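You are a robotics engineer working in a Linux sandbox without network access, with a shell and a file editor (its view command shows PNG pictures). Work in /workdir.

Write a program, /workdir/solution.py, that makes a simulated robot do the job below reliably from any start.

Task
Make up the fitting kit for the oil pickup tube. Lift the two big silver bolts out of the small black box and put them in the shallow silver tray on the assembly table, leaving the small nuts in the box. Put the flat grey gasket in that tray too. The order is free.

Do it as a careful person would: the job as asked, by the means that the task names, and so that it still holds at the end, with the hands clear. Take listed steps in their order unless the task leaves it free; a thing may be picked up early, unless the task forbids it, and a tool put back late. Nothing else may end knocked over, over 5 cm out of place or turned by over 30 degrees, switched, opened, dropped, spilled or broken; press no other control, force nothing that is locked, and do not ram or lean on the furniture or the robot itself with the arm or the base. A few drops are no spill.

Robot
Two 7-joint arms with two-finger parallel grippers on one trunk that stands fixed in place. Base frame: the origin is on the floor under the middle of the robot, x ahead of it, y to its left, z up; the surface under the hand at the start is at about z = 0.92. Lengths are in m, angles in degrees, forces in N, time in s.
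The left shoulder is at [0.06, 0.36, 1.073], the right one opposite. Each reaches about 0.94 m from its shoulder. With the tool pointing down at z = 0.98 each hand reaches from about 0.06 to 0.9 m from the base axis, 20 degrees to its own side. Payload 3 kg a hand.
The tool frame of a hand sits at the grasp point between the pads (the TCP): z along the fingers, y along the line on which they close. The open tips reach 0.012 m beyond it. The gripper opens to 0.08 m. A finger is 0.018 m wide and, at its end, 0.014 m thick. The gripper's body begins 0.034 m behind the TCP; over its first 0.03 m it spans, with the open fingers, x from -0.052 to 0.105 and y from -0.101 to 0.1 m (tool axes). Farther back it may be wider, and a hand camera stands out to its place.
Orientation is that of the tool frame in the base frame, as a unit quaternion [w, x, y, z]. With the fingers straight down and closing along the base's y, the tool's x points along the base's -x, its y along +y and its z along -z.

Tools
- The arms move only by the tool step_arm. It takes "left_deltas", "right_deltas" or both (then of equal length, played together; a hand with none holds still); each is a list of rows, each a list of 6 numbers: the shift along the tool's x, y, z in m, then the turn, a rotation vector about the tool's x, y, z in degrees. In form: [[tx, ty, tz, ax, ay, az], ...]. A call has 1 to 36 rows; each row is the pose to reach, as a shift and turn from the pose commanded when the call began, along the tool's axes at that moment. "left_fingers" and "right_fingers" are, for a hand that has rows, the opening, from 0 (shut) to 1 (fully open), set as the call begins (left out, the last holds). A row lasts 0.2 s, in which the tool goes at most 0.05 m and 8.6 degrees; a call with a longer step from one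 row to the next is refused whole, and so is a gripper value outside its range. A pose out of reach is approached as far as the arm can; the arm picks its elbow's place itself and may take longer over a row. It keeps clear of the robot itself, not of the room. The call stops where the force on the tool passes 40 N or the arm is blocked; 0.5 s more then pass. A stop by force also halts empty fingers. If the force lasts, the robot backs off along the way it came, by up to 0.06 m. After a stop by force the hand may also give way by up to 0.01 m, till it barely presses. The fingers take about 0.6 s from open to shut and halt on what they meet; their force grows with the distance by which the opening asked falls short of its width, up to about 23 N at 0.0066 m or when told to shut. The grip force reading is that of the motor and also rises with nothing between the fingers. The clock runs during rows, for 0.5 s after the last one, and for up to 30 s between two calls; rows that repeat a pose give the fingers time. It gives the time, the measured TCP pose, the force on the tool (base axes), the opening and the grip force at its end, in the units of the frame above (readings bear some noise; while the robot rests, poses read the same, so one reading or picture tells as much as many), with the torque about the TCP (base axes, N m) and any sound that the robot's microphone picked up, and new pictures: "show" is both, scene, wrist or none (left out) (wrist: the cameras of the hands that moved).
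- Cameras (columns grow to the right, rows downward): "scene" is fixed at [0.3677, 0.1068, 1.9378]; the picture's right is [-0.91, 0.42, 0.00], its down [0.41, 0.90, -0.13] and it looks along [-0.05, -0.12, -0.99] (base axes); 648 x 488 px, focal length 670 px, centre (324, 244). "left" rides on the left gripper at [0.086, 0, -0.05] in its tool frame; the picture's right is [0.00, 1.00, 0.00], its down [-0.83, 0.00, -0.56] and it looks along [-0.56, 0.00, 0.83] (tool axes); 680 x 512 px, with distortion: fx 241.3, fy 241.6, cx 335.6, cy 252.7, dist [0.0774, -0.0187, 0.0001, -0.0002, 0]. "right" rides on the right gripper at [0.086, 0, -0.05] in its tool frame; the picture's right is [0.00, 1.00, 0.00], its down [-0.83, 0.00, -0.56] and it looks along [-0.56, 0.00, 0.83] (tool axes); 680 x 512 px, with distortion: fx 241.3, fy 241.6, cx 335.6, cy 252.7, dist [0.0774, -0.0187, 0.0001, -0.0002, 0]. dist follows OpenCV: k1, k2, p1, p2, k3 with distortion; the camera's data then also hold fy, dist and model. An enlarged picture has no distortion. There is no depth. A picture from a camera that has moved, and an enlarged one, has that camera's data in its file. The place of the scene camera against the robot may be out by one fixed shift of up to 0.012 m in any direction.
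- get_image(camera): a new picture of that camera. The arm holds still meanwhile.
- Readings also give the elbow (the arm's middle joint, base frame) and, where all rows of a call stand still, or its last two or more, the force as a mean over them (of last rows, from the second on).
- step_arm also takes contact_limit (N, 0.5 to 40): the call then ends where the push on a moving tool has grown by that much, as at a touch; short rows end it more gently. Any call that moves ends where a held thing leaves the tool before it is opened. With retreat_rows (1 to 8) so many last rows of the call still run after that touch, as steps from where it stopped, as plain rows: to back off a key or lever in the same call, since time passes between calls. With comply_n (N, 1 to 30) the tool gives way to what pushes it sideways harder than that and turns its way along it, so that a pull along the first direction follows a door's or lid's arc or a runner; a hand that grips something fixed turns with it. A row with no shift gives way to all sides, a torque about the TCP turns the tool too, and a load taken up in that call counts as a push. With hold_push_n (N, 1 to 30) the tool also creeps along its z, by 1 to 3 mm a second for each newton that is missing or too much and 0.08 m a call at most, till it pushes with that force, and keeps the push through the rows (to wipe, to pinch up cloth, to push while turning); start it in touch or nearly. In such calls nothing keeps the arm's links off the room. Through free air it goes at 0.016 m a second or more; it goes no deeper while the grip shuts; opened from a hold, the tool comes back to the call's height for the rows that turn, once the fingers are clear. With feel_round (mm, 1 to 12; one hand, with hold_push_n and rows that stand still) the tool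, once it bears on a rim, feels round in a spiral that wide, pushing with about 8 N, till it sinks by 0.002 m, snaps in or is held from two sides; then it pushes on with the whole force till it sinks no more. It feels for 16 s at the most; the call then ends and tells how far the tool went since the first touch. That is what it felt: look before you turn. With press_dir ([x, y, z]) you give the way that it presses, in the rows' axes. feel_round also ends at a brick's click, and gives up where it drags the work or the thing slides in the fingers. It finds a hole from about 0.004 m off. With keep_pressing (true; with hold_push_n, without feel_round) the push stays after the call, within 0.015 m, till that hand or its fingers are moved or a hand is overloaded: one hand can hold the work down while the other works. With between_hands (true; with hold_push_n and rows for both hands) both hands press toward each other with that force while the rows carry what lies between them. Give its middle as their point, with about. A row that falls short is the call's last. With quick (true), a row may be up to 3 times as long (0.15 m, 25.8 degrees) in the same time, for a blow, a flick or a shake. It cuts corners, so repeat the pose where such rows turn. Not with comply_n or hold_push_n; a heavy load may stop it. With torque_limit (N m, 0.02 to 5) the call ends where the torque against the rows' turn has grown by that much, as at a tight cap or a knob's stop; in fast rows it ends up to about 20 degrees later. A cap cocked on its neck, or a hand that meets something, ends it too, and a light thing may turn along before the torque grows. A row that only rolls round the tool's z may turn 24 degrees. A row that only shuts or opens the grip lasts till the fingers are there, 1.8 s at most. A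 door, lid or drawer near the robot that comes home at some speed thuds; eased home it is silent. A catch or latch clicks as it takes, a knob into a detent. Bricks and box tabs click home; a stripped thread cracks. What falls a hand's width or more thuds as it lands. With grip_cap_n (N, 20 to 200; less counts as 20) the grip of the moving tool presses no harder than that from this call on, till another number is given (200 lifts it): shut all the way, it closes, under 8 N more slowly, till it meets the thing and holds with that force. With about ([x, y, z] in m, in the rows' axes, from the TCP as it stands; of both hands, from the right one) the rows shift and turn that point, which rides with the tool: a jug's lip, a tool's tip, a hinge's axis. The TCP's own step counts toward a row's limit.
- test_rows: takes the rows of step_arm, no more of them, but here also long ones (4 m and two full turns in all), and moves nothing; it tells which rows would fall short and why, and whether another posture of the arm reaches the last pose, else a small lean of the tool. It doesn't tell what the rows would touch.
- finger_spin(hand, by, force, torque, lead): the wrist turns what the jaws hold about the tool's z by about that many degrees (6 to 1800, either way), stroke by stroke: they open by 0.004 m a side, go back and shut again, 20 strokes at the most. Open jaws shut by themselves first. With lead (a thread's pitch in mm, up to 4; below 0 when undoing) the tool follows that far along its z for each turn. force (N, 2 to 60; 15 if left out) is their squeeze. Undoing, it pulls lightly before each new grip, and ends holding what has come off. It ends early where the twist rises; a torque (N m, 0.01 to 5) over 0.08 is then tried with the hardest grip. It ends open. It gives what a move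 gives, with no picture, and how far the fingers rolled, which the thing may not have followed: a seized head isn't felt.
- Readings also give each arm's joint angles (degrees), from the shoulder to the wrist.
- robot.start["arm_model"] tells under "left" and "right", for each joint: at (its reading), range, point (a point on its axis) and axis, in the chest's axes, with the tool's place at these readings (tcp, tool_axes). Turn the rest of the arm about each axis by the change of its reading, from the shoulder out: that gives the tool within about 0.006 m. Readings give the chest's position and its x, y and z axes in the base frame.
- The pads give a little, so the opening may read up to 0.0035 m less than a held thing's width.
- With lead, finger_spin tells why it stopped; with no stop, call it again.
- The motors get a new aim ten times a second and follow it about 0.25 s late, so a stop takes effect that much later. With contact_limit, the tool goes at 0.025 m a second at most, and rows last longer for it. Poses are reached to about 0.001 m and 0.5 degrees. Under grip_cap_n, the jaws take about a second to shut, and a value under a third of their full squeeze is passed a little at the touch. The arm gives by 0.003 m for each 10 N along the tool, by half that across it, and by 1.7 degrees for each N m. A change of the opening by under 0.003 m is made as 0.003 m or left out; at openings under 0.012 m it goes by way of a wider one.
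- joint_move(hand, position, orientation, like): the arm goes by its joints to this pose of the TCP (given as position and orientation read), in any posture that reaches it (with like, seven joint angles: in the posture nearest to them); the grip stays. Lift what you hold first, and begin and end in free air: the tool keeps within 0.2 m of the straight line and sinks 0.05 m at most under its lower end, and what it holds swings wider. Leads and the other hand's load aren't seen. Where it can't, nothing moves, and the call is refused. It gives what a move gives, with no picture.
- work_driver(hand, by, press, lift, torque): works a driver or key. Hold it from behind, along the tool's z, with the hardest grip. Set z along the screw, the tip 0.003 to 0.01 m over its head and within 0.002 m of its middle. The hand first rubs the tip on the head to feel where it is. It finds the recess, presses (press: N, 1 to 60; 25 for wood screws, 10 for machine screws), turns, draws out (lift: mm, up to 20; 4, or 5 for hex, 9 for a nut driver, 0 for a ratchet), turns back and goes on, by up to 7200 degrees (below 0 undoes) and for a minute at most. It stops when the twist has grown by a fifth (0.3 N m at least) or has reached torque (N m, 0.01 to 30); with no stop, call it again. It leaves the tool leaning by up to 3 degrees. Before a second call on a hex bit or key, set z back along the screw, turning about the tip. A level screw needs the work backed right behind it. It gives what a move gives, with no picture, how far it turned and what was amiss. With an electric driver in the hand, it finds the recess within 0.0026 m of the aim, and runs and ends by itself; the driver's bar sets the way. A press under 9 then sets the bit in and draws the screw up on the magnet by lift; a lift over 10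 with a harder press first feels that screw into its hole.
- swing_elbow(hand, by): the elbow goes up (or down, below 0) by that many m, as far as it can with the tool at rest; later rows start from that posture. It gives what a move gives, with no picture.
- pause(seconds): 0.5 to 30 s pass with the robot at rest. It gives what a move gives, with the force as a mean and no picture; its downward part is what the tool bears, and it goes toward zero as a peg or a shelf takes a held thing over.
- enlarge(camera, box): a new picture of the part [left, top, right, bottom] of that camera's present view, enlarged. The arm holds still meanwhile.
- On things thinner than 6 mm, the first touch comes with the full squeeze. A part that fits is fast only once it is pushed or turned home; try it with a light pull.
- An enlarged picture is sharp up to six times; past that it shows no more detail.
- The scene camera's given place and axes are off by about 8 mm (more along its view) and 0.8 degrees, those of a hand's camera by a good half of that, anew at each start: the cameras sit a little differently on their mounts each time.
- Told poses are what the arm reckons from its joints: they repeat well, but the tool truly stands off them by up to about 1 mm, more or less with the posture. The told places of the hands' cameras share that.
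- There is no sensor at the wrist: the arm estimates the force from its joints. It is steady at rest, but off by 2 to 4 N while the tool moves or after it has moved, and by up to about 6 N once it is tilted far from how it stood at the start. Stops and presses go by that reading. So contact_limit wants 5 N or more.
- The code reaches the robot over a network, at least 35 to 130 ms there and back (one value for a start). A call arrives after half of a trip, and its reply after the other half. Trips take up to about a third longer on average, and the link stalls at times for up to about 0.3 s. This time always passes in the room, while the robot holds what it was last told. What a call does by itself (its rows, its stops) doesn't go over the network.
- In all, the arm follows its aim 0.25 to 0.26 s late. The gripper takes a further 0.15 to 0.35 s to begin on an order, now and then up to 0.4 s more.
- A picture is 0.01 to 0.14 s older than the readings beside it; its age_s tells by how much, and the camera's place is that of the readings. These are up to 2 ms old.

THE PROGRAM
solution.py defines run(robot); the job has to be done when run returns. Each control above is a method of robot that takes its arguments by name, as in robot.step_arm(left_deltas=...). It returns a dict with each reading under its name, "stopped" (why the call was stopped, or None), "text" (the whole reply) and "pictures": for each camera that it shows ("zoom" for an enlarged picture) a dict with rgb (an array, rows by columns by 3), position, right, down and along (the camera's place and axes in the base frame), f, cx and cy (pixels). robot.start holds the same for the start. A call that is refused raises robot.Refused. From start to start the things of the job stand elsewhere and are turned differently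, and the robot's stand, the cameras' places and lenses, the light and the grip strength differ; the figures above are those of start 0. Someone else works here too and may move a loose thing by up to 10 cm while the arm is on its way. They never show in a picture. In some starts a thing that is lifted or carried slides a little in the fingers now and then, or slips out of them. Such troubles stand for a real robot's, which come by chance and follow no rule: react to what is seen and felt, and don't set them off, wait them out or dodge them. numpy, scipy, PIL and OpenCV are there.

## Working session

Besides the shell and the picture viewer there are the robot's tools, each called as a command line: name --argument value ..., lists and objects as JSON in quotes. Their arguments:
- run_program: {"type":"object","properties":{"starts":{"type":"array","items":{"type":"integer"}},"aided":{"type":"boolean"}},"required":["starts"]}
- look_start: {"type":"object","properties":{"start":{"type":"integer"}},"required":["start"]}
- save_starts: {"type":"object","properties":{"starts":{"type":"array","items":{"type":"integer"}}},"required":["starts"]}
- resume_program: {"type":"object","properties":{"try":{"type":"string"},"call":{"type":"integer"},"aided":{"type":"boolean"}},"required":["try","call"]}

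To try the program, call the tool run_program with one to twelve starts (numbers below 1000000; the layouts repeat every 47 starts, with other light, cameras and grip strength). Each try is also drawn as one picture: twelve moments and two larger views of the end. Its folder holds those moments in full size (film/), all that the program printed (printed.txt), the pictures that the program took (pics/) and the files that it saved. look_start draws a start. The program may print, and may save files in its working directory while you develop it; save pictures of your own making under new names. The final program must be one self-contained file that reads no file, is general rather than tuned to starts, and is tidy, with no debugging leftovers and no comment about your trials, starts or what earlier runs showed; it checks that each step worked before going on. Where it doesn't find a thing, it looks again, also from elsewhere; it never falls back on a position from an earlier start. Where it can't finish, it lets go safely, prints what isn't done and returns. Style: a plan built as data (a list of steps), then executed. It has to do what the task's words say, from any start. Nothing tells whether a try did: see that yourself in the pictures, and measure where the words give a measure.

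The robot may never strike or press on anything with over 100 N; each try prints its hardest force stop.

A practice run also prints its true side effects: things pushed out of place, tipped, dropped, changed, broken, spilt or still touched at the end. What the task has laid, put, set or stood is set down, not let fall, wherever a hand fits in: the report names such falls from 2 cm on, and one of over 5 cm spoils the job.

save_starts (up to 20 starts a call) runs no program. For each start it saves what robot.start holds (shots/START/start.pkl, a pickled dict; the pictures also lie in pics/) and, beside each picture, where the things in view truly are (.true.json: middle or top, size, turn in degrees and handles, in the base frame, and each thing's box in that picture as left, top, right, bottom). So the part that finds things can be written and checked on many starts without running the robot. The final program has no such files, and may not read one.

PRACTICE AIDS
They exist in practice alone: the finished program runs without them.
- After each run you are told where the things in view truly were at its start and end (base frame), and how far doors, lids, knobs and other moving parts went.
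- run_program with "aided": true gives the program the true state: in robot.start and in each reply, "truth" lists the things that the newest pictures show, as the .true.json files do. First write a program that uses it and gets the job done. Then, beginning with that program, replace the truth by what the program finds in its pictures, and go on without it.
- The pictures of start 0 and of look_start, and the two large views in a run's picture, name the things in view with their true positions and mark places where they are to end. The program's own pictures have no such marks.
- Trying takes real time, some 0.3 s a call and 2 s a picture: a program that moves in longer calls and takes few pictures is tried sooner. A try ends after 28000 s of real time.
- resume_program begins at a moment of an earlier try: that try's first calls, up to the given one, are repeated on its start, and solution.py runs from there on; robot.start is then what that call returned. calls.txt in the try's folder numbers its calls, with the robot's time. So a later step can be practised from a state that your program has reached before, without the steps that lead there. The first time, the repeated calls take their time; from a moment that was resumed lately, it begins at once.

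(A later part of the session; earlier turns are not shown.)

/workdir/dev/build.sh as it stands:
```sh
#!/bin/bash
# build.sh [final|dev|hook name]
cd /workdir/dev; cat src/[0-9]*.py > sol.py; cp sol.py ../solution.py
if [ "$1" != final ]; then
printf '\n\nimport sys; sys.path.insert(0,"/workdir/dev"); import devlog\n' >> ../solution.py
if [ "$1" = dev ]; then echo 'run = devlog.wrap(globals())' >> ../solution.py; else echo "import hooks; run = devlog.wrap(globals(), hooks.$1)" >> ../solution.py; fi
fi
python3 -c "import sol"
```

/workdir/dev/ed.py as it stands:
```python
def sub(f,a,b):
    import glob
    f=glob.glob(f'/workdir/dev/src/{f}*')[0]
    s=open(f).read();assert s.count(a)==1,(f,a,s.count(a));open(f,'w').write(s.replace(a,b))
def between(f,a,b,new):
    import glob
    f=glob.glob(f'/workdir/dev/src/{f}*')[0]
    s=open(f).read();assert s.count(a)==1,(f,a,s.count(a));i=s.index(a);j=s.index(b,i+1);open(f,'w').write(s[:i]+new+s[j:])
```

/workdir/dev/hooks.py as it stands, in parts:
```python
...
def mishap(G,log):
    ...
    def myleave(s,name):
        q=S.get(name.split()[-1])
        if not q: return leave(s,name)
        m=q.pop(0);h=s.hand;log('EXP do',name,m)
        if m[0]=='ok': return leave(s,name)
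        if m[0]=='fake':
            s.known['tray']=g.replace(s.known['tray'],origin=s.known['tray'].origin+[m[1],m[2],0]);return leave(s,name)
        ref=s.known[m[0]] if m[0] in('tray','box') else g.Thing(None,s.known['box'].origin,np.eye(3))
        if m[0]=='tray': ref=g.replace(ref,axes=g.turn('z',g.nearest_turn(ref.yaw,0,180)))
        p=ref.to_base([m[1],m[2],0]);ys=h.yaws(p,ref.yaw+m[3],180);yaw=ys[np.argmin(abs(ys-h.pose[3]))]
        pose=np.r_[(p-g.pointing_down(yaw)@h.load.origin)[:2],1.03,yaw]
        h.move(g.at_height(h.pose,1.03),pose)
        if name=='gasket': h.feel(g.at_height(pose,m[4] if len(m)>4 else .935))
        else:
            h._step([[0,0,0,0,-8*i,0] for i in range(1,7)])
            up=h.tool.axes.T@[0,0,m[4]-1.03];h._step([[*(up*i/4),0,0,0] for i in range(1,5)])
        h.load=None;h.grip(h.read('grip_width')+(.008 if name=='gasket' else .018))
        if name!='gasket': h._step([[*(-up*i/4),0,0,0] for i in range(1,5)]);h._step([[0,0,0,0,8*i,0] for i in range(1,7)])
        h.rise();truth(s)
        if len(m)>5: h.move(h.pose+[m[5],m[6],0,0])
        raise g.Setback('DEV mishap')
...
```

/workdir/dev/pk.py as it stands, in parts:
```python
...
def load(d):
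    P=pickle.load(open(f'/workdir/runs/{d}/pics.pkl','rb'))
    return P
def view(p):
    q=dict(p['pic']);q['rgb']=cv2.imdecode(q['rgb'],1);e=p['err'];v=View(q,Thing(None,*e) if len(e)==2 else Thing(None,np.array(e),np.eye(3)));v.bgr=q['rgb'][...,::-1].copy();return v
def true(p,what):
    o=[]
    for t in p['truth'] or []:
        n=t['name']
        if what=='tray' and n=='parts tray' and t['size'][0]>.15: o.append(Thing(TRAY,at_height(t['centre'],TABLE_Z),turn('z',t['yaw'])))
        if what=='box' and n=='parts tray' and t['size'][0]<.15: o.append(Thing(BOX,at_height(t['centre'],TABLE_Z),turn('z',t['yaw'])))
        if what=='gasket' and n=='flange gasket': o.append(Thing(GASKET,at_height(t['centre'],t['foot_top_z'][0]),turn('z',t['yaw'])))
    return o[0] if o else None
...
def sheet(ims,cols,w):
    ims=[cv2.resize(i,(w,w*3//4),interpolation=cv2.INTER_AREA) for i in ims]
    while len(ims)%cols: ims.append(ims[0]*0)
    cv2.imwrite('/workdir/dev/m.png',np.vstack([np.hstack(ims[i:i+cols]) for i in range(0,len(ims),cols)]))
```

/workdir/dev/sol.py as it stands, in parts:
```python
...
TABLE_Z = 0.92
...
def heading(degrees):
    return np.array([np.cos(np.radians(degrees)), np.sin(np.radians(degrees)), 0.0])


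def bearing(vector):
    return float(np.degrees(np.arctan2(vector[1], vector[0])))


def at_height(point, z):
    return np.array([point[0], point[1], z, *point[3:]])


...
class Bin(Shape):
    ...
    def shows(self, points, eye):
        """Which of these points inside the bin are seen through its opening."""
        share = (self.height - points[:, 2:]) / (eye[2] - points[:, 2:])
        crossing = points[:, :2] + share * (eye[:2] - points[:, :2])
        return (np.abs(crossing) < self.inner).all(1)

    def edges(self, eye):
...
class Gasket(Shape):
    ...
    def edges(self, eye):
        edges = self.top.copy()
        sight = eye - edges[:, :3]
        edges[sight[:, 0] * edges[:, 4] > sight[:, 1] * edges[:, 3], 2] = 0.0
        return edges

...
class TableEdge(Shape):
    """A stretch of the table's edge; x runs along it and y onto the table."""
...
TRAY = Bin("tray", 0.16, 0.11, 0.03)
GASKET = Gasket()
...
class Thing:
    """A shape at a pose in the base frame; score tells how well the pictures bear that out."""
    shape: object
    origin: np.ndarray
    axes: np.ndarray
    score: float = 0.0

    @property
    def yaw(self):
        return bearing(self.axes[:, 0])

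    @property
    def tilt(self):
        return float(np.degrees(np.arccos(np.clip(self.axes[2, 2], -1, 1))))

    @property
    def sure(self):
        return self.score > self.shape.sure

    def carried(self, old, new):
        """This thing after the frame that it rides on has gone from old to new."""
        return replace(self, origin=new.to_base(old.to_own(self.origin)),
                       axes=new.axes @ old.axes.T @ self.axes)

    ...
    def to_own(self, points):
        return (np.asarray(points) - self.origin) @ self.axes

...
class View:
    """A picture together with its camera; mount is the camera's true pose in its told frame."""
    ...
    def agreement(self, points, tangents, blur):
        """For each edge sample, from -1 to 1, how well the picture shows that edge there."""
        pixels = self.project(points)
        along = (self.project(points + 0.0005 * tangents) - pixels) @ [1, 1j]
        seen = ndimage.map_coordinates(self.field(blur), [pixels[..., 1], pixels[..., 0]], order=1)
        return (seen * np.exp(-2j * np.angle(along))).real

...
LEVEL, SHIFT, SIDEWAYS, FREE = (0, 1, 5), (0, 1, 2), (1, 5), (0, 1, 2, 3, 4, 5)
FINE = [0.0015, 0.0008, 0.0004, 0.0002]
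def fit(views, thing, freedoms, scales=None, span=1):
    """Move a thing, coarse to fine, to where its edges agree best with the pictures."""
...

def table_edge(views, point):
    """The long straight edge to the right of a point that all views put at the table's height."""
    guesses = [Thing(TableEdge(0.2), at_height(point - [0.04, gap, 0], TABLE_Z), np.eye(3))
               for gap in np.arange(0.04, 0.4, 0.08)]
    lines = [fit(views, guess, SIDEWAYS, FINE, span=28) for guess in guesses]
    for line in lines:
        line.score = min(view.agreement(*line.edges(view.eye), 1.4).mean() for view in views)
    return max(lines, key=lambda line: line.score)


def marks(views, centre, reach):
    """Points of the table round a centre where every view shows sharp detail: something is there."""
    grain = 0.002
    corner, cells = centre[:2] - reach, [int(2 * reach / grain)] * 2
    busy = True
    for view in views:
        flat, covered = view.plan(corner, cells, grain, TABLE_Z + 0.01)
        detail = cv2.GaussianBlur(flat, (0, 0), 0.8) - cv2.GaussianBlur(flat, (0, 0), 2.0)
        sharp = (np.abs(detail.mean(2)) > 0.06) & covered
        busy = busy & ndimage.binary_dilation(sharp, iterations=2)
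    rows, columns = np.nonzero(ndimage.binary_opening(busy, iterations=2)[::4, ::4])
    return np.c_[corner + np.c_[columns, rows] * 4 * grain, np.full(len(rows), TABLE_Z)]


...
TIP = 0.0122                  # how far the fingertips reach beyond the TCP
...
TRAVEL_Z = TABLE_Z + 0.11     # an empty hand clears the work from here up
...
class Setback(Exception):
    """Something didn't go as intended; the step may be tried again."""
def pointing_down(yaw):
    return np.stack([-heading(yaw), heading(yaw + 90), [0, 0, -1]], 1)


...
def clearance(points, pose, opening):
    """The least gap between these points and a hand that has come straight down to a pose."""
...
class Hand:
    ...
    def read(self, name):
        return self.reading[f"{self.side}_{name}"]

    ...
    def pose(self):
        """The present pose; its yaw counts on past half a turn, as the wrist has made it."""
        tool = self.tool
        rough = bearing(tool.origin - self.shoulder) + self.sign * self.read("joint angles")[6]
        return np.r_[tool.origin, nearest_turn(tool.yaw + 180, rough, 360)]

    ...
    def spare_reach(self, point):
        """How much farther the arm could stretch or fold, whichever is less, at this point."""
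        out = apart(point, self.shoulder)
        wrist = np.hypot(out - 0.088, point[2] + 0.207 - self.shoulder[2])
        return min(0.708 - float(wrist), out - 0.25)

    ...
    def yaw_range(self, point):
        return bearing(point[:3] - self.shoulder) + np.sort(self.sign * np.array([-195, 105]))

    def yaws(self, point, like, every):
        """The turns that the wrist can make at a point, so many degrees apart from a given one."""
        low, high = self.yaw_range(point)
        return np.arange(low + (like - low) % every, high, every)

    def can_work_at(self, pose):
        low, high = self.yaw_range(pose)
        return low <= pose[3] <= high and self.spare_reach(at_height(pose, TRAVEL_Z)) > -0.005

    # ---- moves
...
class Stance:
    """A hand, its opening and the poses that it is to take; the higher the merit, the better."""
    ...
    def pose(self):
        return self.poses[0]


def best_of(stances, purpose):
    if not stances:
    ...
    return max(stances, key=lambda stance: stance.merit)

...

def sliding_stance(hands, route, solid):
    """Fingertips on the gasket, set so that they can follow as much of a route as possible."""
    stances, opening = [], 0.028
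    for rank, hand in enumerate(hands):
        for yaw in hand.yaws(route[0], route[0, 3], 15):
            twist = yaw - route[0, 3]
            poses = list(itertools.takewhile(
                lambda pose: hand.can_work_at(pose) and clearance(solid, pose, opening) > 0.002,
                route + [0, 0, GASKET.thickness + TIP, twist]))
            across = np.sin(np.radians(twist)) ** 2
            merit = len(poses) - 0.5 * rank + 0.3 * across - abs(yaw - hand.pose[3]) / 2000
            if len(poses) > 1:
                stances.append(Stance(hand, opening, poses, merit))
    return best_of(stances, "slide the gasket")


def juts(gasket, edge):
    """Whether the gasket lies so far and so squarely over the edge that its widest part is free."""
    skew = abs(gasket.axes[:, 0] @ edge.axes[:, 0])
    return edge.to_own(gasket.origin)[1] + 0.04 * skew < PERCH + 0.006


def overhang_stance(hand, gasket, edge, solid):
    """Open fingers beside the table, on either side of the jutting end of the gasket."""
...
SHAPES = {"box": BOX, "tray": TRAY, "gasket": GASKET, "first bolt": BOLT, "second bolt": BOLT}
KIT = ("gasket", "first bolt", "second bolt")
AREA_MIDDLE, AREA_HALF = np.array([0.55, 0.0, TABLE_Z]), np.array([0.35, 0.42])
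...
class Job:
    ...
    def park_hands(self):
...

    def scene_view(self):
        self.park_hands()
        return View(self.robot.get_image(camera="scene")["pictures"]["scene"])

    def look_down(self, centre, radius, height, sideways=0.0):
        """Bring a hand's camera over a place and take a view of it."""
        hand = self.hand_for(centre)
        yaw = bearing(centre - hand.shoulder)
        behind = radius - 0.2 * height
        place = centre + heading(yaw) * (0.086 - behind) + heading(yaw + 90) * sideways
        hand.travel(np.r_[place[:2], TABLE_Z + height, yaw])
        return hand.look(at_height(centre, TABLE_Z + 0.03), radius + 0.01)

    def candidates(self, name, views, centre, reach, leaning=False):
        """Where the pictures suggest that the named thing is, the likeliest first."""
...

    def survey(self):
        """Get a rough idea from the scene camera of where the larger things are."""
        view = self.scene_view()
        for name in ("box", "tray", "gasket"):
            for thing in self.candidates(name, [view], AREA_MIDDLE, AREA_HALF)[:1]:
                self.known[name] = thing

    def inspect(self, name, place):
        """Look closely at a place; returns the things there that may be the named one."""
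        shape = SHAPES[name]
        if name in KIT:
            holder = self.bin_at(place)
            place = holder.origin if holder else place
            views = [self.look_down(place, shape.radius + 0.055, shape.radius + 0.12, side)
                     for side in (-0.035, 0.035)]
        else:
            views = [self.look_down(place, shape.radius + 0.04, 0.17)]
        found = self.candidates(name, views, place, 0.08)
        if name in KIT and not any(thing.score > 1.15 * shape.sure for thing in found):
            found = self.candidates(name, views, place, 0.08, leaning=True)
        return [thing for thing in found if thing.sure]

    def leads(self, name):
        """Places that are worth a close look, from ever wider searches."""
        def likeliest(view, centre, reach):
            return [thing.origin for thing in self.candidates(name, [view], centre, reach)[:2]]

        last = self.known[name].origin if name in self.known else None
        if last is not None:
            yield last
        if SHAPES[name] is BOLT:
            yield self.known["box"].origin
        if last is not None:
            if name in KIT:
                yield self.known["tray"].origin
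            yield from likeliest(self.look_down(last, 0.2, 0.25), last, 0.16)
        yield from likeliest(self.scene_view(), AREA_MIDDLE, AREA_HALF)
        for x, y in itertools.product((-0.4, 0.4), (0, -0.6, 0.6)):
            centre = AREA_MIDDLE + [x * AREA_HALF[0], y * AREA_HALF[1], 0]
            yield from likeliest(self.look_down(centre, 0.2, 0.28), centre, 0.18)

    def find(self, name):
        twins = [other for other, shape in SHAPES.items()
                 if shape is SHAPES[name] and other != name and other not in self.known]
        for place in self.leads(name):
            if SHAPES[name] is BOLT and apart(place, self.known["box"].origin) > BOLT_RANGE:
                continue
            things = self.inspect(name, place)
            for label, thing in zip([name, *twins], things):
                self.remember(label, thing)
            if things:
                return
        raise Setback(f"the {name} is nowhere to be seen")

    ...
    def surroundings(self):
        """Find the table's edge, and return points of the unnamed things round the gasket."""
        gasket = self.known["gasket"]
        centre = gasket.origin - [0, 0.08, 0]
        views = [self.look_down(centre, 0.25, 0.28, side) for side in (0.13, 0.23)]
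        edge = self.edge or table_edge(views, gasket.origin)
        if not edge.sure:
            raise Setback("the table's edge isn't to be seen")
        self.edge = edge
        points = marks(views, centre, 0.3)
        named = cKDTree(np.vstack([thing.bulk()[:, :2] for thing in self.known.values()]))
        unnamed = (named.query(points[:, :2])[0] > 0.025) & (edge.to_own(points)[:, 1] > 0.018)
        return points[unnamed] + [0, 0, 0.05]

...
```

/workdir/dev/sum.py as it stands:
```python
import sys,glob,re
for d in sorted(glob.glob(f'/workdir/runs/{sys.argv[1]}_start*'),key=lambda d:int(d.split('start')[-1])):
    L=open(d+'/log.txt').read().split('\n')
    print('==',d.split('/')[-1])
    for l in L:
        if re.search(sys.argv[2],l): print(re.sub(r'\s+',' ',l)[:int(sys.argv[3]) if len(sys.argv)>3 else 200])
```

run_program --starts '[25,26,19,18,31,35,4,8]' --aided true

```text
start 25: the program ran to its end; ended at 166 s after 97 calls; force stops 0; side effects: none; picture: runs/023_start25/film.png
truly, at the start (base frame, m): flange bolt middle [0.415, -0.03, 0.947], turned -90.0 degrees; parts tray middle [0.603, -0.155, 0.935], turned -42.0 degrees; flange bolt middle [0.365, 0.03, 0.947], turned -90.0 degrees; flange gasket middle [0.741, -0.206, 0.921], turned -96.0 degrees; nut middle [0.355, -0.035, 0.928], turned -90.0 degrees; nut middle [0.425, 0.035, 0.928], turned -90.0 degrees; nut middle [0.39, 0.0, 0.928], turned -90.0 degrees; seal bag middle [0.731, 0.094, 0.923], turned -90.0 degrees; empty plastic bag middle [0.706, 0.012, 0.925], its own corners [[0.661, 0.058, 0.938], [0.637, 0.03, 0.923], [0.746, -0.044, 0.92], [0.775, -0.006, 0.922]], 71% lying open; dead blow mallet middle [0.784, 0.433, 0.951], turned -89.0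 degrees; lid middle [0.985, 0.293, 1.118], turned -115.0 degrees; parts tray middle [0.39, 0.0, 0.947], turned -90.0 degrees; sponge middle [0.585, 0.5, 0.936]
truly, at the end (base frame, m): flange bolt middle [0.565, -0.151, 0.947], turned -123.0 degrees; parts tray middle [0.603, -0.155, 0.935], turned -42.0 degrees; flange bolt middle [0.656, -0.17, 0.947], turned -79.0 degrees; flange gasket middle [0.616, -0.155, 0.925], turned -72.0 degrees; nut middle [0.355, -0.035, 0.928], turned -90.0 degrees; nut middle [0.425, 0.035, 0.928], turned -90.0 degrees; nut middle [0.39, 0.0, 0.928], turned -90.0 degrees; sponge middle [0.585, 0.5, 0.936]; piston middle [0.67, 0.62, 0.972], turned -70.0 degrees

start 26: the program ran to its end; ended at 194 s after 108 calls; force stops 0; side effects: none; picture: runs/023_start26/film.png
truly, at the start (base frame, m): flange bolt middle [0.465, -0.03, 0.947], turned -90.0 degrees; parts tray middle [0.642, -0.173, 0.935], turned 100.0 degrees; flange bolt middle [0.415, 0.03, 0.947], turned -90.0 degrees; flange gasket middle [0.806, -0.167, 0.921], turned -114.0 degrees; nut middle [0.405, -0.035, 0.928], turned -90.0 degrees; nut middle [0.475, 0.035, 0.928], turned -90.0 degrees; nut middle [0.44, 0.0, 0.928], turned -90.0 degrees; parts tray middle [0.44, 0.0, 0.947], turned -90.0 degrees; empty plastic bag middle [0.756, 0.012, 0.925], its own corners [[0.711, 0.058, 0.938], [0.687, 0.03, 0.923], [0.796, -0.044, 0.92], [0.825, -0.006, 0.922]], 71% lying open; seal bag middle [0.781, 0.094, 0.923], turned -90.0 degrees; oil pickup tube middle [0.895, -0.073, 0.938], turned -90.0 degrees; dead blow mallet middle [0.834, 0.433, 0.951], turned -89.0 degrees
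truly, at the end (base frame, m): flange bolt middle [0.675, -0.218, 0.947], turned -65.0 degrees; parts tray middle [0.642, -0.173, 0.935], turned 100.0 degrees; flange bolt middle [0.624, -0.225, 0.947], turned -35.0 degrees; flange gasket middle [0.643, -0.172, 0.925], turned -79.0 degrees; nut middle [0.405, -0.035, 0.928], turned -90.0 degrees; nut middle [0.475, 0.035, 0.928], turned -90.0 degrees; nut middle [0.44, 0.0, 0.928], turned -90.0 degrees; sponge middle [0.635, 0.5, 0.936]; fuel injector middle [0.625, 0.73, 0.995], turned -90.0 degrees; piston middle [0.72, 0.62, 0.972], turned -70.0 degrees

start 19: the program ran to its end; ended at 164 s after 97 calls; force stops 0; side effects: none; picture: runs/023_start19/film.png
truly, at the start (base frame, m): flange bolt middle [0.365, -0.08, 0.947], turned -90.0 degrees; parts tray middle [0.548, -0.165, 0.935], turned 51.0 degrees; flange bolt middle [0.315, -0.02, 0.947], turned -90.0 degrees; flange gasket middle [0.677, -0.243, 0.921], turned -91.0 degrees; nut middle [0.305, -0.085, 0.928], turned -90.0 degrees; nut middle [0.375, -0.015, 0.928], turned -90.0 degrees; nut middle [0.34, -0.05, 0.928], turned -90.0 degrees; parts tray middle [0.34, -0.05, 0.947], turned -90.0 degrees; seal bag middle [0.681, 0.044, 0.923], turned -90.0 degrees; empty plastic bag middle [0.656, -0.038, 0.925], its own corners [[0.611, 0.008, 0.938], [0.587, -0.02, 0.923], [0.696, -0.094, 0.92], [0.725, -0.056, 0.922]], 71% lying open; dead blow mallet middle [0.734, 0.383, 0.951], turned -89.0 degrees; sponge middle [0.535, 0.45, 0.936]
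truly, at the end (base frame, m): flange bolt middle [0.56, -0.187, 0.947], turned -91.0 degrees; parts tray middle [0.548, -0.164, 0.935], turned 51.0 degrees; flange bolt middle [0.535, -0.204, 0.947], turned -89.0 degrees; flange gasket middle [0.546, -0.153, 0.925], turned 21.0 degrees; nut middle [0.305, -0.085, 0.928], turned -90.0 degrees; nut middle [0.375, -0.015, 0.928], turned -90.0 degrees; nut middle [0.34, -0.05, 0.928], turned -90.0 degrees; sponge middle [0.535, 0.45, 0.936]; piston middle [0.62, 0.57, 0.972], turned -70.0 degrees

start 18: the program ran to its end; ended at 287 s after 125 calls; force stops 0; side effects: none; picture: runs/023_start18/film.png
truly, at the start (base frame, m): flange bolt middle [0.415, -0.03, 0.947], turned -90.0 degrees; parts tray middle [0.536, -0.179, 0.935], turned 164.0 degrees; flange bolt middle [0.365, 0.03, 0.947], turned -90.0 degrees; flange gasket middle [0.703, -0.145, 0.921], turned 8.0 degrees; nut middle [0.355, -0.035, 0.928], turned -90.0 degrees; nut middle [0.425, 0.035, 0.928], turned -90.0 degrees; nut middle [0.39, 0.0, 0.928], turned -90.0 degrees; parts tray middle [0.39, 0.0, 0.947], turned -90.0 degrees; empty plastic bag middle [0.706, 0.012, 0.925], its own corners [[0.661, 0.058, 0.938], [0.637, 0.03, 0.923], [0.746, -0.044, 0.92], [0.775, -0.006, 0.922]], 71% lying open; seal bag middle [0.731, 0.094, 0.923], turned -90.0 degrees
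truly, at the end (base frame, m): flange bolt middle [0.576, -0.215, 0.947], turned -65.0 degrees; parts tray middle [0.536, -0.179, 0.935], turned 164.0 degrees; flange bolt middle [0.592, -0.17, 0.947], turned -105.0 degrees; flange gasket middle [0.535, -0.178, 0.925], turned 163.0 degrees; nut middle [0.355, -0.035, 0.928], turned -90.0 degrees; nut middle [0.425, 0.035, 0.928], turned -90.0 degrees; nut middle [0.39, 0.0, 0.928], turned -90.0 degrees; sponge middle [0.585, 0.5, 0.936]; piston middle [0.67, 0.62, 0.972], turned -70.0 degrees

start 31: the program ran to its end; ended at 193 s after 107 calls; force stops 0; side effects: none; picture: runs/023_start31/film.png
truly, at the start (base frame, m): flange bolt middle [0.465, 0.02, 0.947], turned -90.0 degrees; parts tray middle [0.544, -0.141, 0.935], turned -170.0 degrees; flange bolt middle [0.415, 0.08, 0.947], turned -90.0 degrees; flange gasket middle [0.656, 0.013, 0.921], turned -79.0 degrees; nut middle [0.405, 0.015, 0.928], turned -90.0 degrees; nut middle [0.475, 0.085, 0.928], turned -90.0 degrees; nut middle [0.44, 0.05, 0.928], turned -90.0 degrees; parts tray middle [0.44, 0.05, 0.947], turned -90.0 degrees; seal bag middle [0.781, 0.144, 0.923], turned -90.0 degrees; empty plastic bag middle [0.756, 0.062, 0.925], its own corners [[0.711, 0.108, 0.938], [0.687, 0.08, 0.923], [0.796, 0.006, 0.92], [0.825, 0.044, 0.922]], 71% lying open
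truly, at the end (base frame, m): flange bolt middle [0.591, -0.108, 0.947], turned -132.0 degrees; parts tray middle [0.544, -0.139, 0.935], turned -170.0 degrees; flange bolt middle [0.598, -0.155, 0.947], turned -98.0 degrees; flange gasket middle [0.546, -0.142, 0.925], turned 9.0 degrees; nut middle [0.405, 0.015, 0.928], turned -90.0 degrees; nut middle [0.475, 0.085, 0.928], turned -90.0 degrees; nut middle [0.44, 0.05, 0.928], turned -90.0 degrees; sponge middle [0.635, 0.55, 0.936]

start 35: the program ran to its end; ended at 177 s after 108 calls; force stops 0; side effects: none; picture: runs/023_start35/film.png
truly, at the start (base frame, m): flange bolt middle [0.415, -0.03, 0.947], turned -90.0 degrees; parts tray middle [0.509, -0.202, 0.935], turned 3.0 degrees; flange bolt middle [0.365, 0.03, 0.947], turned -90.0 degrees; flange gasket middle [0.56, -0.024, 0.921], turned 151.0 degrees; nut middle [0.355, -0.035, 0.928], turned -90.0 degrees; nut middle [0.425, 0.035, 0.928], turned -90.0 degrees; nut middle [0.39, 0.0, 0.928], turned -90.0 degrees; seal bag middle [0.731, 0.094, 0.923], turned -90.0 degrees; dead blow mallet middle [0.784, 0.433, 0.951], turned -89.0 degrees; empty plastic bag middle [0.706, 0.012, 0.925], its own corners [[0.661, 0.058, 0.938], [0.637, 0.03, 0.923], [0.746, -0.044, 0.92], [0.775, -0.006, 0.922]], 71% lying open; lid middle [0.985, 0.293, 1.118], turned -115.0 degrees; water bottle middle [0.985, 0.293, 1.021], turned -115.0 degrees; sponge middle [0.585, 0.5, 0.936]; oil pickup tube middle [0.845, -0.073, 0.938], turned -90.0 degrees; parts tray middle [0.39, 0.0, 0.947], turned -90.0 degrees; thick flange bolt middle [1.014, 0.13, 0.935], turned -47.0 degrees
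truly, at the end (base frame, m): flange bolt middle [0.557, -0.174, 0.947], turned -87.0 degrees; parts tray middle [0.509, -0.203, 0.935], turned 3.0 degrees; flange bolt middle [0.47, -0.23, 0.947], turned -52.0 degrees; flange gasket middle [0.509, -0.194, 0.925], turned 153.0 degrees; nut middle [0.355, -0.035, 0.928], turned -90.0 degrees; nut middle [0.425, 0.035, 0.928], turned -90.0 degrees; nut middle [0.39, 0.0, 0.928], turned -90.0 degrees; sponge middle [0.585, 0.5, 0.936]; piston middle [0.67, 0.62, 0.972], turned -70.0 degrees

start 4: the program ran to its end; ended at 175 s after 106 calls; force stops 0; side effects: none; picture: runs/023_start4/film.png
truly, at the start (base frame, m): flange bolt middle [0.465, -0.03, 0.947], turned -90.0 degrees; parts tray middle [0.536, 0.179, 0.935], turned -29.0 degrees; flange bolt middle [0.415, 0.03, 0.947], turned -90.0 degrees; flange gasket middle [0.778, -0.163, 0.921], turned -151.0 degrees; nut middle [0.405, -0.035, 0.928], turned -90.0 degrees; nut middle [0.475, 0.035, 0.928], turned -90.0 degrees; nut middle [0.44, 0.0, 0.928], turned -90.0 degrees; parts tray middle [0.44, 0.0, 0.947], turned -90.0 degrees; sponge middle [0.635, 0.5, 0.936]; dead blow mallet middle [0.834, 0.433, 0.951], turned -89.0 degrees; seal bag middle [0.781, 0.094, 0.923], turned -90.0 degrees; piston middle [0.72, 0.62, 0.972], turned -70.0 degrees; empty plastic bag middle [0.756, 0.012, 0.925], its own corners [[0.711, 0.058, 0.938], [0.687, 0.03, 0.923], [0.796, -0.044, 0.92], [0.825, -0.006, 0.922]], 71% lying open
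truly, at the end (base frame, m): flange bolt middle [0.591, 0.176, 0.947], turned -69.0 degrees; parts tray middle [0.536, 0.179, 0.935], turned -29.0 degrees; flange bolt middle [0.503, 0.224, 0.947], turned -119.0 degrees; flange gasket middle [0.536, 0.177, 0.925], turned -29.0 degrees; nut middle [0.405, -0.035, 0.928], turned -90.0 degrees; nut middle [0.475, 0.035, 0.928], turned -90.0 degrees; nut middle [0.44, 0.0, 0.928], turned -90.0 degrees; sponge middle [0.635, 0.5, 0.936]; fuel injector middle [0.625, 0.73, 0.995], turned -90.0 degrees; piston middle [0.72, 0.62, 0.972], turned -70.0 degrees

start 8: the program ran to its end; ended at 192 s after 109 calls; force stops 0; side effects: none; picture: runs/023_start8/film.png
truly, at the start (base frame, m): flange bolt middle [0.465, -0.03, 0.947], turned -90.0 degrees; parts tray middle [0.544, -0.15, 0.935], turned 7.0 degrees; flange bolt middle [0.415, 0.03, 0.947], turned -90.0 degrees; flange gasket middle [0.768, -0.098, 0.921], turned -76.0 degrees; nut middle [0.405, -0.035, 0.928], turned -90.0 degrees; nut middle [0.475, 0.035, 0.928], turned -90.0 degrees; nut middle [0.44, 0.0, 0.928], turned -90.0 degrees; parts tray middle [0.44, 0.0, 0.947], turned -90.0 degrees; empty plastic bag middle [0.756, 0.012, 0.925], its own corners [[0.711, 0.058, 0.938], [0.687, 0.03, 0.923], [0.796, -0.044, 0.92], [0.825, -0.006, 0.922]], 71% lying open; seal bag middle [0.781, 0.094, 0.923], turned -90.0 degrees
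truly, at the end (base frame, m): flange bolt middle [0.592, -0.127, 0.947], turned -97.0 degrees; parts tray middle [0.545, -0.149, 0.935], turned 7.0 degrees; flange bolt middle [0.507, -0.179, 0.947], turned -53.0 degrees; flange gasket middle [0.542, -0.142, 0.925], turned -22.0 degrees; nut middle [0.405, -0.035, 0.928], turned -90.0 degrees; nut middle [0.475, 0.035, 0.928], turned -90.0 degrees; nut middle [0.44, 0.0, 0.928], turned -90.0 degrees; sponge middle [0.635, 0.5, 0.936]; piston middle [0.72, 0.62, 0.972], turned -70.0 degrees
```

```bash
cd /workdir; python3 dev/sum.py 023 'PRINT (put|Not|check|take|surv|cal)|False' 150; grep -h "PRINT DEV" runs/023*/log.txt | awk '$4>0.05' | tr '\n' ';' | sed 's/PRINT DEV //g'
```

```text
== 023_start4
== 023_start8
== 023_start18
== 023_start19
== 023_start25
== 023_start26
== 023_start31
== 023_start35
tray 0.38 0.74 0.0043;tray 0.28 0.68 0.002;tray 0.32 0.46 0.0043;tray 0.2 0.73 0.0041;tray 0.17 0.48 0.0061;tray 0.19 0.61 0.0007;tray 0.4 0.56 0.0007;tray 0.1 0.59 0.0021;box 0.3 0.45 0.0039;tray 0.43 0.5 0.0025;
```

```bash
cd /workdir; cat > dev/marg.py <<'EOF'
import sys,glob,re,collections
for d in sorted(glob.glob(f'/workdir/runs/{sys.argv[1]}_start*'),key=lambda d:int(d.split('start')[-1])):
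    M=collections.defaultdict(list)
    for l in open(d+'/log.txt'):
        m=re.match(r'\s+> (inspect|confirm|camera_mount|table_edge) +(?:first |second )?(bolt|gasket|tray|box)?.*? = (.*)',l)
        if m:
            s=re.findall(r':(-?\d\.\d\d)',m[3]);M[m[1][:1]+(m[2] or m[1][1:3])[:3]].append(float(s[0]) if s else 0)
    print(d.split('start')[-1],' '.join(f'{k} {min(v):.2f}' for k,v in sorted(M.items())))
EOF
python3 dev/marg.py 023; python3 dev/sum.py 023 'candidates +(first|second)|mount' 200 | sed -n '/start18/,/start19/p' | sed -E 's/\] \[[ 0-9.e+-]*\]//' | cut -c1-150 | head -24
```

```text
4 cam 0.67 cbol 0.55 cgas 0.61 ctra 0.29 ibol 0.55 ibox 0.44 igas 0.66 itra 0.52 tab 0.55
8 cam 0.42 cbol 0.51 cgas 0.62 ctra 0.37 ibol 0.45 ibox 0.42 igas 0.74 itra 0.46 tab 0.68
18 cam 0.69 cbol 0.55 cgas 0.62 ctra 0.33 ibol 0.55 ibox 0.50 igas 0.00 itra 0.00 tab 0.52
19 cam 0.67 cbol 0.45 cgas 0.60 ctra 0.38 ibol 0.45 ibox 0.42 igas 0.68 itra 0.45 tab 0.60
25 cam 0.66 cbol 0.53 cgas 0.60 ctra 0.36 ibol 0.49 ibox 0.47 igas 0.69 itra 0.47 tab 0.45
26 cam 0.40 cbol 0.52 cgas 0.62 ctra 0.36 ibol 0.53 ibox 0.51 igas 0.75 itra 0.44 tab 0.38
31 cam 0.66 cbol 0.56 cgas 0.59 ctra 0.34 ibol 0.51 ibox 0.48 igas 0.69 itra 0.43 tab 0.49
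35 cam 0.59 cbol 0.49 cgas 0.71 ctra 0.35 ibol 0.46 ibox 0.46 igas 0.68 itra 0.44 tab 0.34
== 023_start18
 > camera_mount pic0 [0.438,-0.2996,1.2124]/180/180:0.00 = [0.0062,0.0028,-0.0071]/-0/0:0.69 (7.7s)
 > camera_mount pic1 [0.4789,0.0765,1.2573]/180/180:0.00 = [-0.0056,0.0006,-0.0139]/-0/0:0.69 (9.3s)
 > candidates first bolt [pic28 pic29 0.080 = [[0.4146,-0.0288,0.948]/3/0:0.56 [0.3646,0.0308,0.948]/-34/0:0.56 [0.46,0.0524,0.9295]/85/99:0.26 [0.358
 > candidates first bolt [pic32 pic33 0.080 = [[0.5762,-0.2144,0.948]/-4/0:0.55 [0.501,-0.167,0.948]/24/0:0.16 [0.5024,-0.1466,0.948]/-21/0:0.14 [0.48
 > candidates second bolt [pic36 pic37 0.080 = [[0.3644,0.0308,0.948]/-11/0:0.59 [0.3582,-0.0376,0.948]/0/0:0.20 [0.4212,0.033,0.948]/32/0:0.17 [0.341
 > candidates second bolt [pic40 pic41 0.080 = [[0.5924,-0.1693,0.948]/-8/0:0.61 [0.5204,-0.1763,0.948]/-16/0:0.13 [0.503,-0.1469,0.948]/-35/0:0.12 [0
== 023_start19
```

```bash
cd /workdir; sed 's/  */ /g' runs/023_start18/log.txt | grep -E "candidates" | head -14 | cut -c1-165; python3 dev/sum.py 023 'table_edge' 110 | grep -v == | sed 's/.*= //' | tr '\n' ' '; cd dev; python3 - <<'EOF'
from pk import *
P=load('023_start18');Q=load('023_start35');R=load('023_start26')
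e=lambda P:[p for p in P if p['ctx'].strip()=='' and p.get('pic')]
sheet([view(P[2]).bgr,view(Q[7]).bgr,view(Q[8]).bgr],3,520)
EOF
```

```text
 > candidates box [pic2] [0.55 0. 0.92] [0.35 0.42] = [[0.405,0.0055,0.92]/90/0:0.46 [0.549,0.189,0.92]/66/0:0.28 [0.2095,0.193,0.92]/5/0:0.26 [0.3365,-0.229,0.92]/-
 > candidates tray [pic2] [0.55 0. 0.92] [0.35 0.42] = [[0.3555,-0.216,0.92]/-0/0:0.23 [0.501,-0.192,0.92]/90/0:0.21] (1.0s)
 > candidates gasket [pic2] [0.55 0. 0.92] [0.35 0.42] = [[0.5147,-0.203,0.92]/164/0:0.33 [0.3411,0.062,0.92]/85/0:0.31 [0.2973,0.0235,0.92]/88/0:0.29] (0.8s)
 > candidates tray [pic3] [ 0.3555 -0.216 0.92 ] 0.080 = [[0.323,-0.166,0.92]/91/0:0.25 [0.393,-0.162,0.92]/91/0:0.14] (0.4s)
 > candidates tray [pic4] [ 0.3555 -0.216 0.92 ] 0.160 = [[0.491,-0.181,0.92]/169/0:0.26 [0.344,-0.1915,0.92]/1/0:0.25 [0.392,-0.054,0.92]/3/0:0.17] (0.6s)
 > candidates tray [pic5] [ 0.491 -0.181 0.92 ] 0.080 = [[0.536,-0.1785,0.92]/165/0:0.46 [0.46,-0.186,0.92]/0/0:0.14] (0.5s)
 > candidates box [pic6] [0.405 0.0055 0.92 ] 0.080 = [[0.388,0.001,0.92]/90/0:0.52 [0.328,-0.001,0.92]/90/0:0.18] (0.5s)
 > candidates gasket [pic7 pic8] [ 0.536 -0.1785 0.92 ] 0.080 = [[0.6004,-0.2062,0.924]/82/0:0.25 [0.5552,-0.1474,0.924]/160/0:0.19 [0.612,-0.1663,0.924]/72/0:0.19 [
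 > candidates gasket [pic7 pic8] [ 0.536 -0.1785 0.92 ] 0.080 = [[0.5952,-0.2006,0.9283]/-93/29:0.29 [0.5552,-0.1474,0.924]/160/0:0.19 [0.612,-0.1663,0.924]/72/0:0.1
 > candidates gasket [pic9 pic10] [ 0.536 -0.1785 0.92 ] 0.080 = [[0.6004,-0.2062,0.924]/83/0:0.25 [0.5773,-0.1579,0.924]/147/0:0.19 [0.6126,-0.1663,0.924]/72/0:0.19
 > candidates gasket [pic9 pic10] [ 0.536 -0.1785 0.92 ] 0.080 = [[0.5972,-0.1963,0.9275]/73/25:0.30 [0.522,-0.1323,0.9318]/155/47:0.21 [0.5738,-0.161,0.9328]/-13/22
 > candidates gasket [pic11] [ 0.5147 -0.203 0.92 ] 0.160 = [[0.3999,-0.0795,0.92]/1/0:0.32 [0.6354,-0.2149,0.92]/94/0:0.29 [0.374,-0.0494,0.924]/-1/0:0.22] (0.4s)
 > candidates gasket [pic12 pic13] [ 0.3999 -0.0795 0.92 ] 0.080 = [[0.3418,-0.013,0.924]/91/0:0.19 [0.4282,-0.0123,0.924]/71/0:0.19 [0.4552,-0.1467,0.92]/78/0:0.17 
 > candidates gasket [pic12 pic13] [ 0.3999 -0.0795 0.92 ] 0.080 = [[0.458,-0.0074,0.9274]/-92/21:0.24 [0.4478,-0.1582,0.931]/-106/55:0.20 [0.3418,-0.013,0.924]/91/0
[0.7382,-0.2408,0.92]/0/0:0.55 (4.2s) [0.7284,-0.241,0.92]/0/0:0.68 (5.2s) [0.6633,-0.2389,0.92]/0/0:0.52 (2.4s) [0.6381,-0.2912,0.92]/-0/0:0.60 (4.6s) [0.7001,-0.2408,0.92]/0/0:0.45 (2.7s) [0.7665,-0.2408,0.92]/-0/0:0.38 (5.4s) [0.6161,-0.1946,0.92]/-0/0:0.49 (3.9s) [0.5202,-0.2386,0.92]/-0/0:0.34 (1.7s) 
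```

View /workdir/dev/m.png

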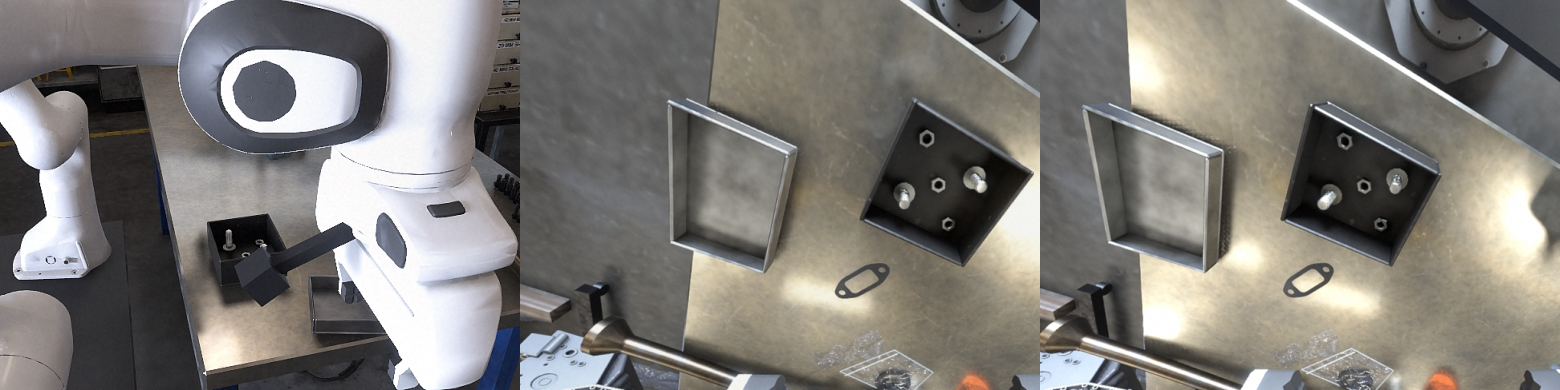

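```bash
cd /workdir/dev; cat > t8.py <<'EOF'
from pk import *
import re,os
from multiprocessing import Pool
def one(d):
    L=open(d+'/log.txt').read();m=re.search(r'table_edge \[pic(\d+) pic(\d+)\] \[([^\]]*)\]',L)
    if not m: return
    P=load(d.split('/')[-1]);V=[view(P[int(m[i])]) for i in (1,2)];g=np.array([float(x) for x in m[3].split()])
    box=next((true(p,'box') for p in P if true(p,'box')),None)
    if box is None: return
    ey=box.origin[1]-.241
    lines=[fit(V,Thing(TableEdge(.2),at_height(g-[.04,gap,0],TABLE_Z),np.eye(3)),SIDEWAYS,FINE,span=28) for gap in np.arange(.04,.4,.08)]
    o=[]
    for f in (lambda a:a.mean(1).min(),lambda a:np.sort(ndimage.uniform_filter1d(a,7).min(0))[a.shape[1]//2:].mean()):
        s=[(f(np.array([v.agreement(*l.edges(v.eye),1.4) for v in V])),abs(l.origin[1]-ey)<.006 and abs(l.yaw)<1.5) for l in lines]
        o+=[max([a for a,t in s if t],default=0),max(a for a,t in s if not t)]
    return d.split('/')[-1],np.round(o,2)
D=[d for r in ('015','018','020','022','023') for d in glob.glob(f'/workdir/runs/{r}_*')]
with Pool(2) as p: R=[r for r in p.map(one,D) if r]
A=np.array([r[1] for r in R]);print(len(A))
for i,n in enumerate(('mean true','mean false','half true','half false')): print(n,np.sort(A[:,i])[::(-1 if i%2 else 1)][:8])
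EOF
time OMP_NUM_THREADS=1 python3 t8.py; python3 - <<'EOF'
import pickle
for s in range(37):
    p=pickle.load(open(f'/workdir/shots/{s}/start.pkl','rb'))['pictures']['scene']['position']
    if p[2]<1.8 or abs(p[1])>.3: print(s,[round(float(x),2) for x in p],end='; ')
EOF
```

```text
24
mean true [0.33 0.38 0.46 0.47 0.48 0.49 0.49 0.52]
mean false [0.23 0.22 0.18 0.17 0.16 0.16 0.15 0.15]
half true [0.58 0.69 0.73 0.73 0.74 0.74 0.74 0.79]
half false [0.5  0.47 0.46 0.41 0.39 0.31 0.25 0.21]
1 [0.96, 0.6, 1.42]; 6 [0.98, 0.32, 1.61]; 18 [0.22, -0.78, 1.51]; 24 [1.04, 0.21, 1.66]; 
real	0m25.969s
user	0m47.620s
sys	0m1.400s
```

```bash
cd /workdir/dev; python3 - <<'EOF'
from ed import *
between('20','def table_edge','def marks','''def table_edge(views, point, tray):
    """The long straight edge to the right of a point that all views put at the table's height."""
    lines = []
    for gap in np.arange(0.04, 0.6, 0.08):
        guess = Thing(TableEdge(0.2), at_height(point - [0.04, gap, 0], TABLE_Z), np.eye(3))
        line = fit(views, guess, SIDEWAYS, FINE, span=28)
        points, tangents = line.edges(point)
        bare = (np.abs(tray.to_own(points)[:, :2]) > TRAY.outer + 0.01).any(1)
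        line.score = min(view.agreement(points[bare], tangents[bare], 1.4).mean() for view in views)
        lines.append(line)
    return max(lines, key=lambda line: line.score)


''')
between('40','    def scene_view','    def look_down','')
between('40','    def survey','    def inspect','''    def overviews(self):
        """Ever more views of the table, each with the middle and the reach of what it shows."""
        self.park_hands()
        yield View(self.robot.get_image(camera="scene")["pictures"]["scene"]), AREA_MIDDLE, AREA_HALF
        for y, x in itertools.product((0, -0.6, 0.6), (-0.4, 0.4)):
            centre = AREA_MIDDLE + [x * AREA_HALF[0], y * AREA_HALF[1], 0]
            yield self.look_down(centre, 0.22, 0.28), centre, 0.2

    def survey(self):
        """Get a rough idea of where the larger things are."""
        for view, centre, reach in self.overviews():
            for name in LARGE:
                for thing in self.candidates(name, [view], centre, reach)[:1]:
                    if name not in self.known or thing.score > self.known[name].score:
                        self.known[name] = thing
            if all(name in self.known and self.known[name].plain for name in LARGE):
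                return

''')
between('40','        yield from likeliest(self.scene_view()','    def find','''        for overview in self.overviews():
            yield from likeliest(*overview)

''')
sub('40','''KIT = ("gasket"''','''LARGE = ("box", "tray", "gasket")
KIT = ("gasket"''')
sub('40','any(thing.score > 1.15 * shape.sure for thing in found)','any(thing.plain for thing in found)')
sub('10','''    def carried(self''','''    @property
    def plain(self):
        """Whether it is so clearly seen that no better match need be looked for."""
        return self.score > 1.15 * self.shape.sure

    def carried(self''')
between('40','        views = [self.look_down(centre, 0.25, 0.28','        points = marks(','''        for height, sides in ((0.28, (0.13, 0.23)), (0.22, (0.0, 0.1)), (0.34, (0.05, 0.2))):
            views = [self.look_down(centre, 0.25, height, side) for side in sides]
            edge = self.edge or table_edge(views, gasket.origin, self.known["tray"])
            if edge.sure:
                break
        else:
            raise Setback("the table's edge isn't to be seen")
        self.edge = edge
''')
EOF
./build.sh dev; cat > t8.py <<'EOF'
from pk import *
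import re,os,json
from multiprocessing import Pool
def one(d):
    L=open(d+'/log.txt').read();m=re.search(r'table_edge \[pic(\d+) pic(\d+)\] \[([^\]]*)\]',L)
    if not m: return
    P=load(d.split('/')[-1]);V=[view(P[int(m[i])]) for i in (1,2)];g=np.array([float(x) for x in m[3].split()])
    box,tray=[next((true(p,k) for p in P if true(p,k)),None) for k in ('box','tray')]
    e=table_edge(V,g,tray);return round(e.score,2),round((e.origin[1]-box.origin[1]+.241)*1000,1)
D=[d for r in ('015','018','020','022','023') for d in glob.glob(f'/workdir/runs/{r}_*')]
with Pool(2) as p: R=np.array([r for r in p.map(one,D) if r])
print(np.sort(R[:,0])[:8],R[:,1].min(),R[:,1].max())
EOF
OMP_NUM_THREADS=1 python3 t8.py; cd ..; for k in box tray gasket; do grep -hE "candidates +$k \[pic[23]\] \[0.55" runs/0{15,18,22,23}*/log.txt | sed -E 's/.*= \[[^:]*:([0-9.]*).*/\1/' | sort -n | tr '\n' ' '; echo; done
```

```text
[0.36 0.52 0.52 0.52 0.54 0.56 0.59 0.6 ] -3.7 2.4
0.40 0.46 0.49 0.49 0.50 0.50 0.50 0.50 0.50 0.51 0.51 0.52 0.52 0.53 0.53 0.53 0.54 0.55 0.55 0.56 0.57 
0.23 0.41 0.41 0.42 0.42 0.44 0.44 0.44 0.44 0.47 0.48 0.48 0.49 0.49 0.51 0.51 0.51 0.52 0.55 0.59 0.59 
0.33 0.68 0.71 0.73 0.73 0.73 0.74 0.74 0.74 0.75 0.76 0.79 0.79 0.79 0.80 0.81 0.81 0.81 0.82 0.82 0.83 
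```

```bash
cd /workdir/dev; python3 - <<'EOF'
from ed import *
between('35','def sliding_stance','def juts','''def sliding_stance(hands, route, solid):
    """Fingertips on the gasket, set so that they can follow as much of a route as possible.

    They go on its middle or, where that is out of reach, a little nearer to the shoulder.
    """
    stances, opening = [], 0.028
    for rank, hand in enumerate(hands):
        inset = 0.0 if hand.reaches(route[0]) else 0.015
        toward = bearing(hand.shoulder - route[0, :3]) - route[0, 3]
        way = route + [[*inset * heading(toward + yaw), 0] for yaw in route[:, 3]]
        for yaw in hand.yaws(route[0], route[0, 3], 15):
            twist = yaw - route[0, 3]
            poses = list(itertools.takewhile(
                lambda pose: hand.can_work_at(pose) and clearance(solid, pose, opening) > 0.002,
                way + [0, 0, GASKET.thickness + TIP, twist]))
            merit = (len(poses) / (1 + 200 * inset) - 0.5 * rank
                     + 0.3 * np.sin(np.radians(twist)) ** 2 - abs(yaw - hand.pose[3]) / 2000)
            if len(poses) > 1:
                stances.append(Stance(hand, opening, poses, merit))
    return best_of(stances, "slide the gasket")


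''')
sub('30','''    def can_work_at(self, pose):
        low, high = self.yaw_range(pose)
        return low <= pose[3] <= high and self.spare_reach(at_height(pose, TRAVEL_Z)) > -0.005
''','''    def reaches(self, point):
        return self.spare_reach(at_height(point, TRAVEL_Z)) > -0.005

    def can_work_at(self, pose):
        low, high = self.yaw_range(pose)
        return low <= pose[3] <= high and self.reaches(pose)
''')
EOF
cat > scen.json <<'EOF'
{"18":{"gasket":[["tray",0.0,0.045,0,0.965],["tray",0.0,0.066,0,0.965],["abs",0.0,-0.15,20,0.935]]},
 "25":{"gasket":[["tray",-0.05,0.035,45,0.965],["tray",0,0.097,0,0.935],["fake",-0.09,0.03]],"hover":[["tray",0.0,0.04]]},
 "22":{"gasket":[["abs",0.25,0.03,70,0.96],["fake",0.03,-0.09]]},
 "26":{"gasket":[["abs",0.385,-0.165,10,0.935],["ok"]]}}
EOF
python3 - <<'EOF'
s=open('/workdir/dev/hooks.py').read()
s=s.replace("yaw=ys[np.argmin(abs(ys-h.pose[3]))]","yaw=max(ys,key=lambda y:min(0,h.spare_reach(g.at_height(p-g.pointing_down(y)@h.load.origin,1.03)))-1e-6*abs(y-h.pose[3]))")
open('/workdir/dev/hooks.py','w').write(s)
EOF
./build.sh mishap
```

```text
(no output)
```

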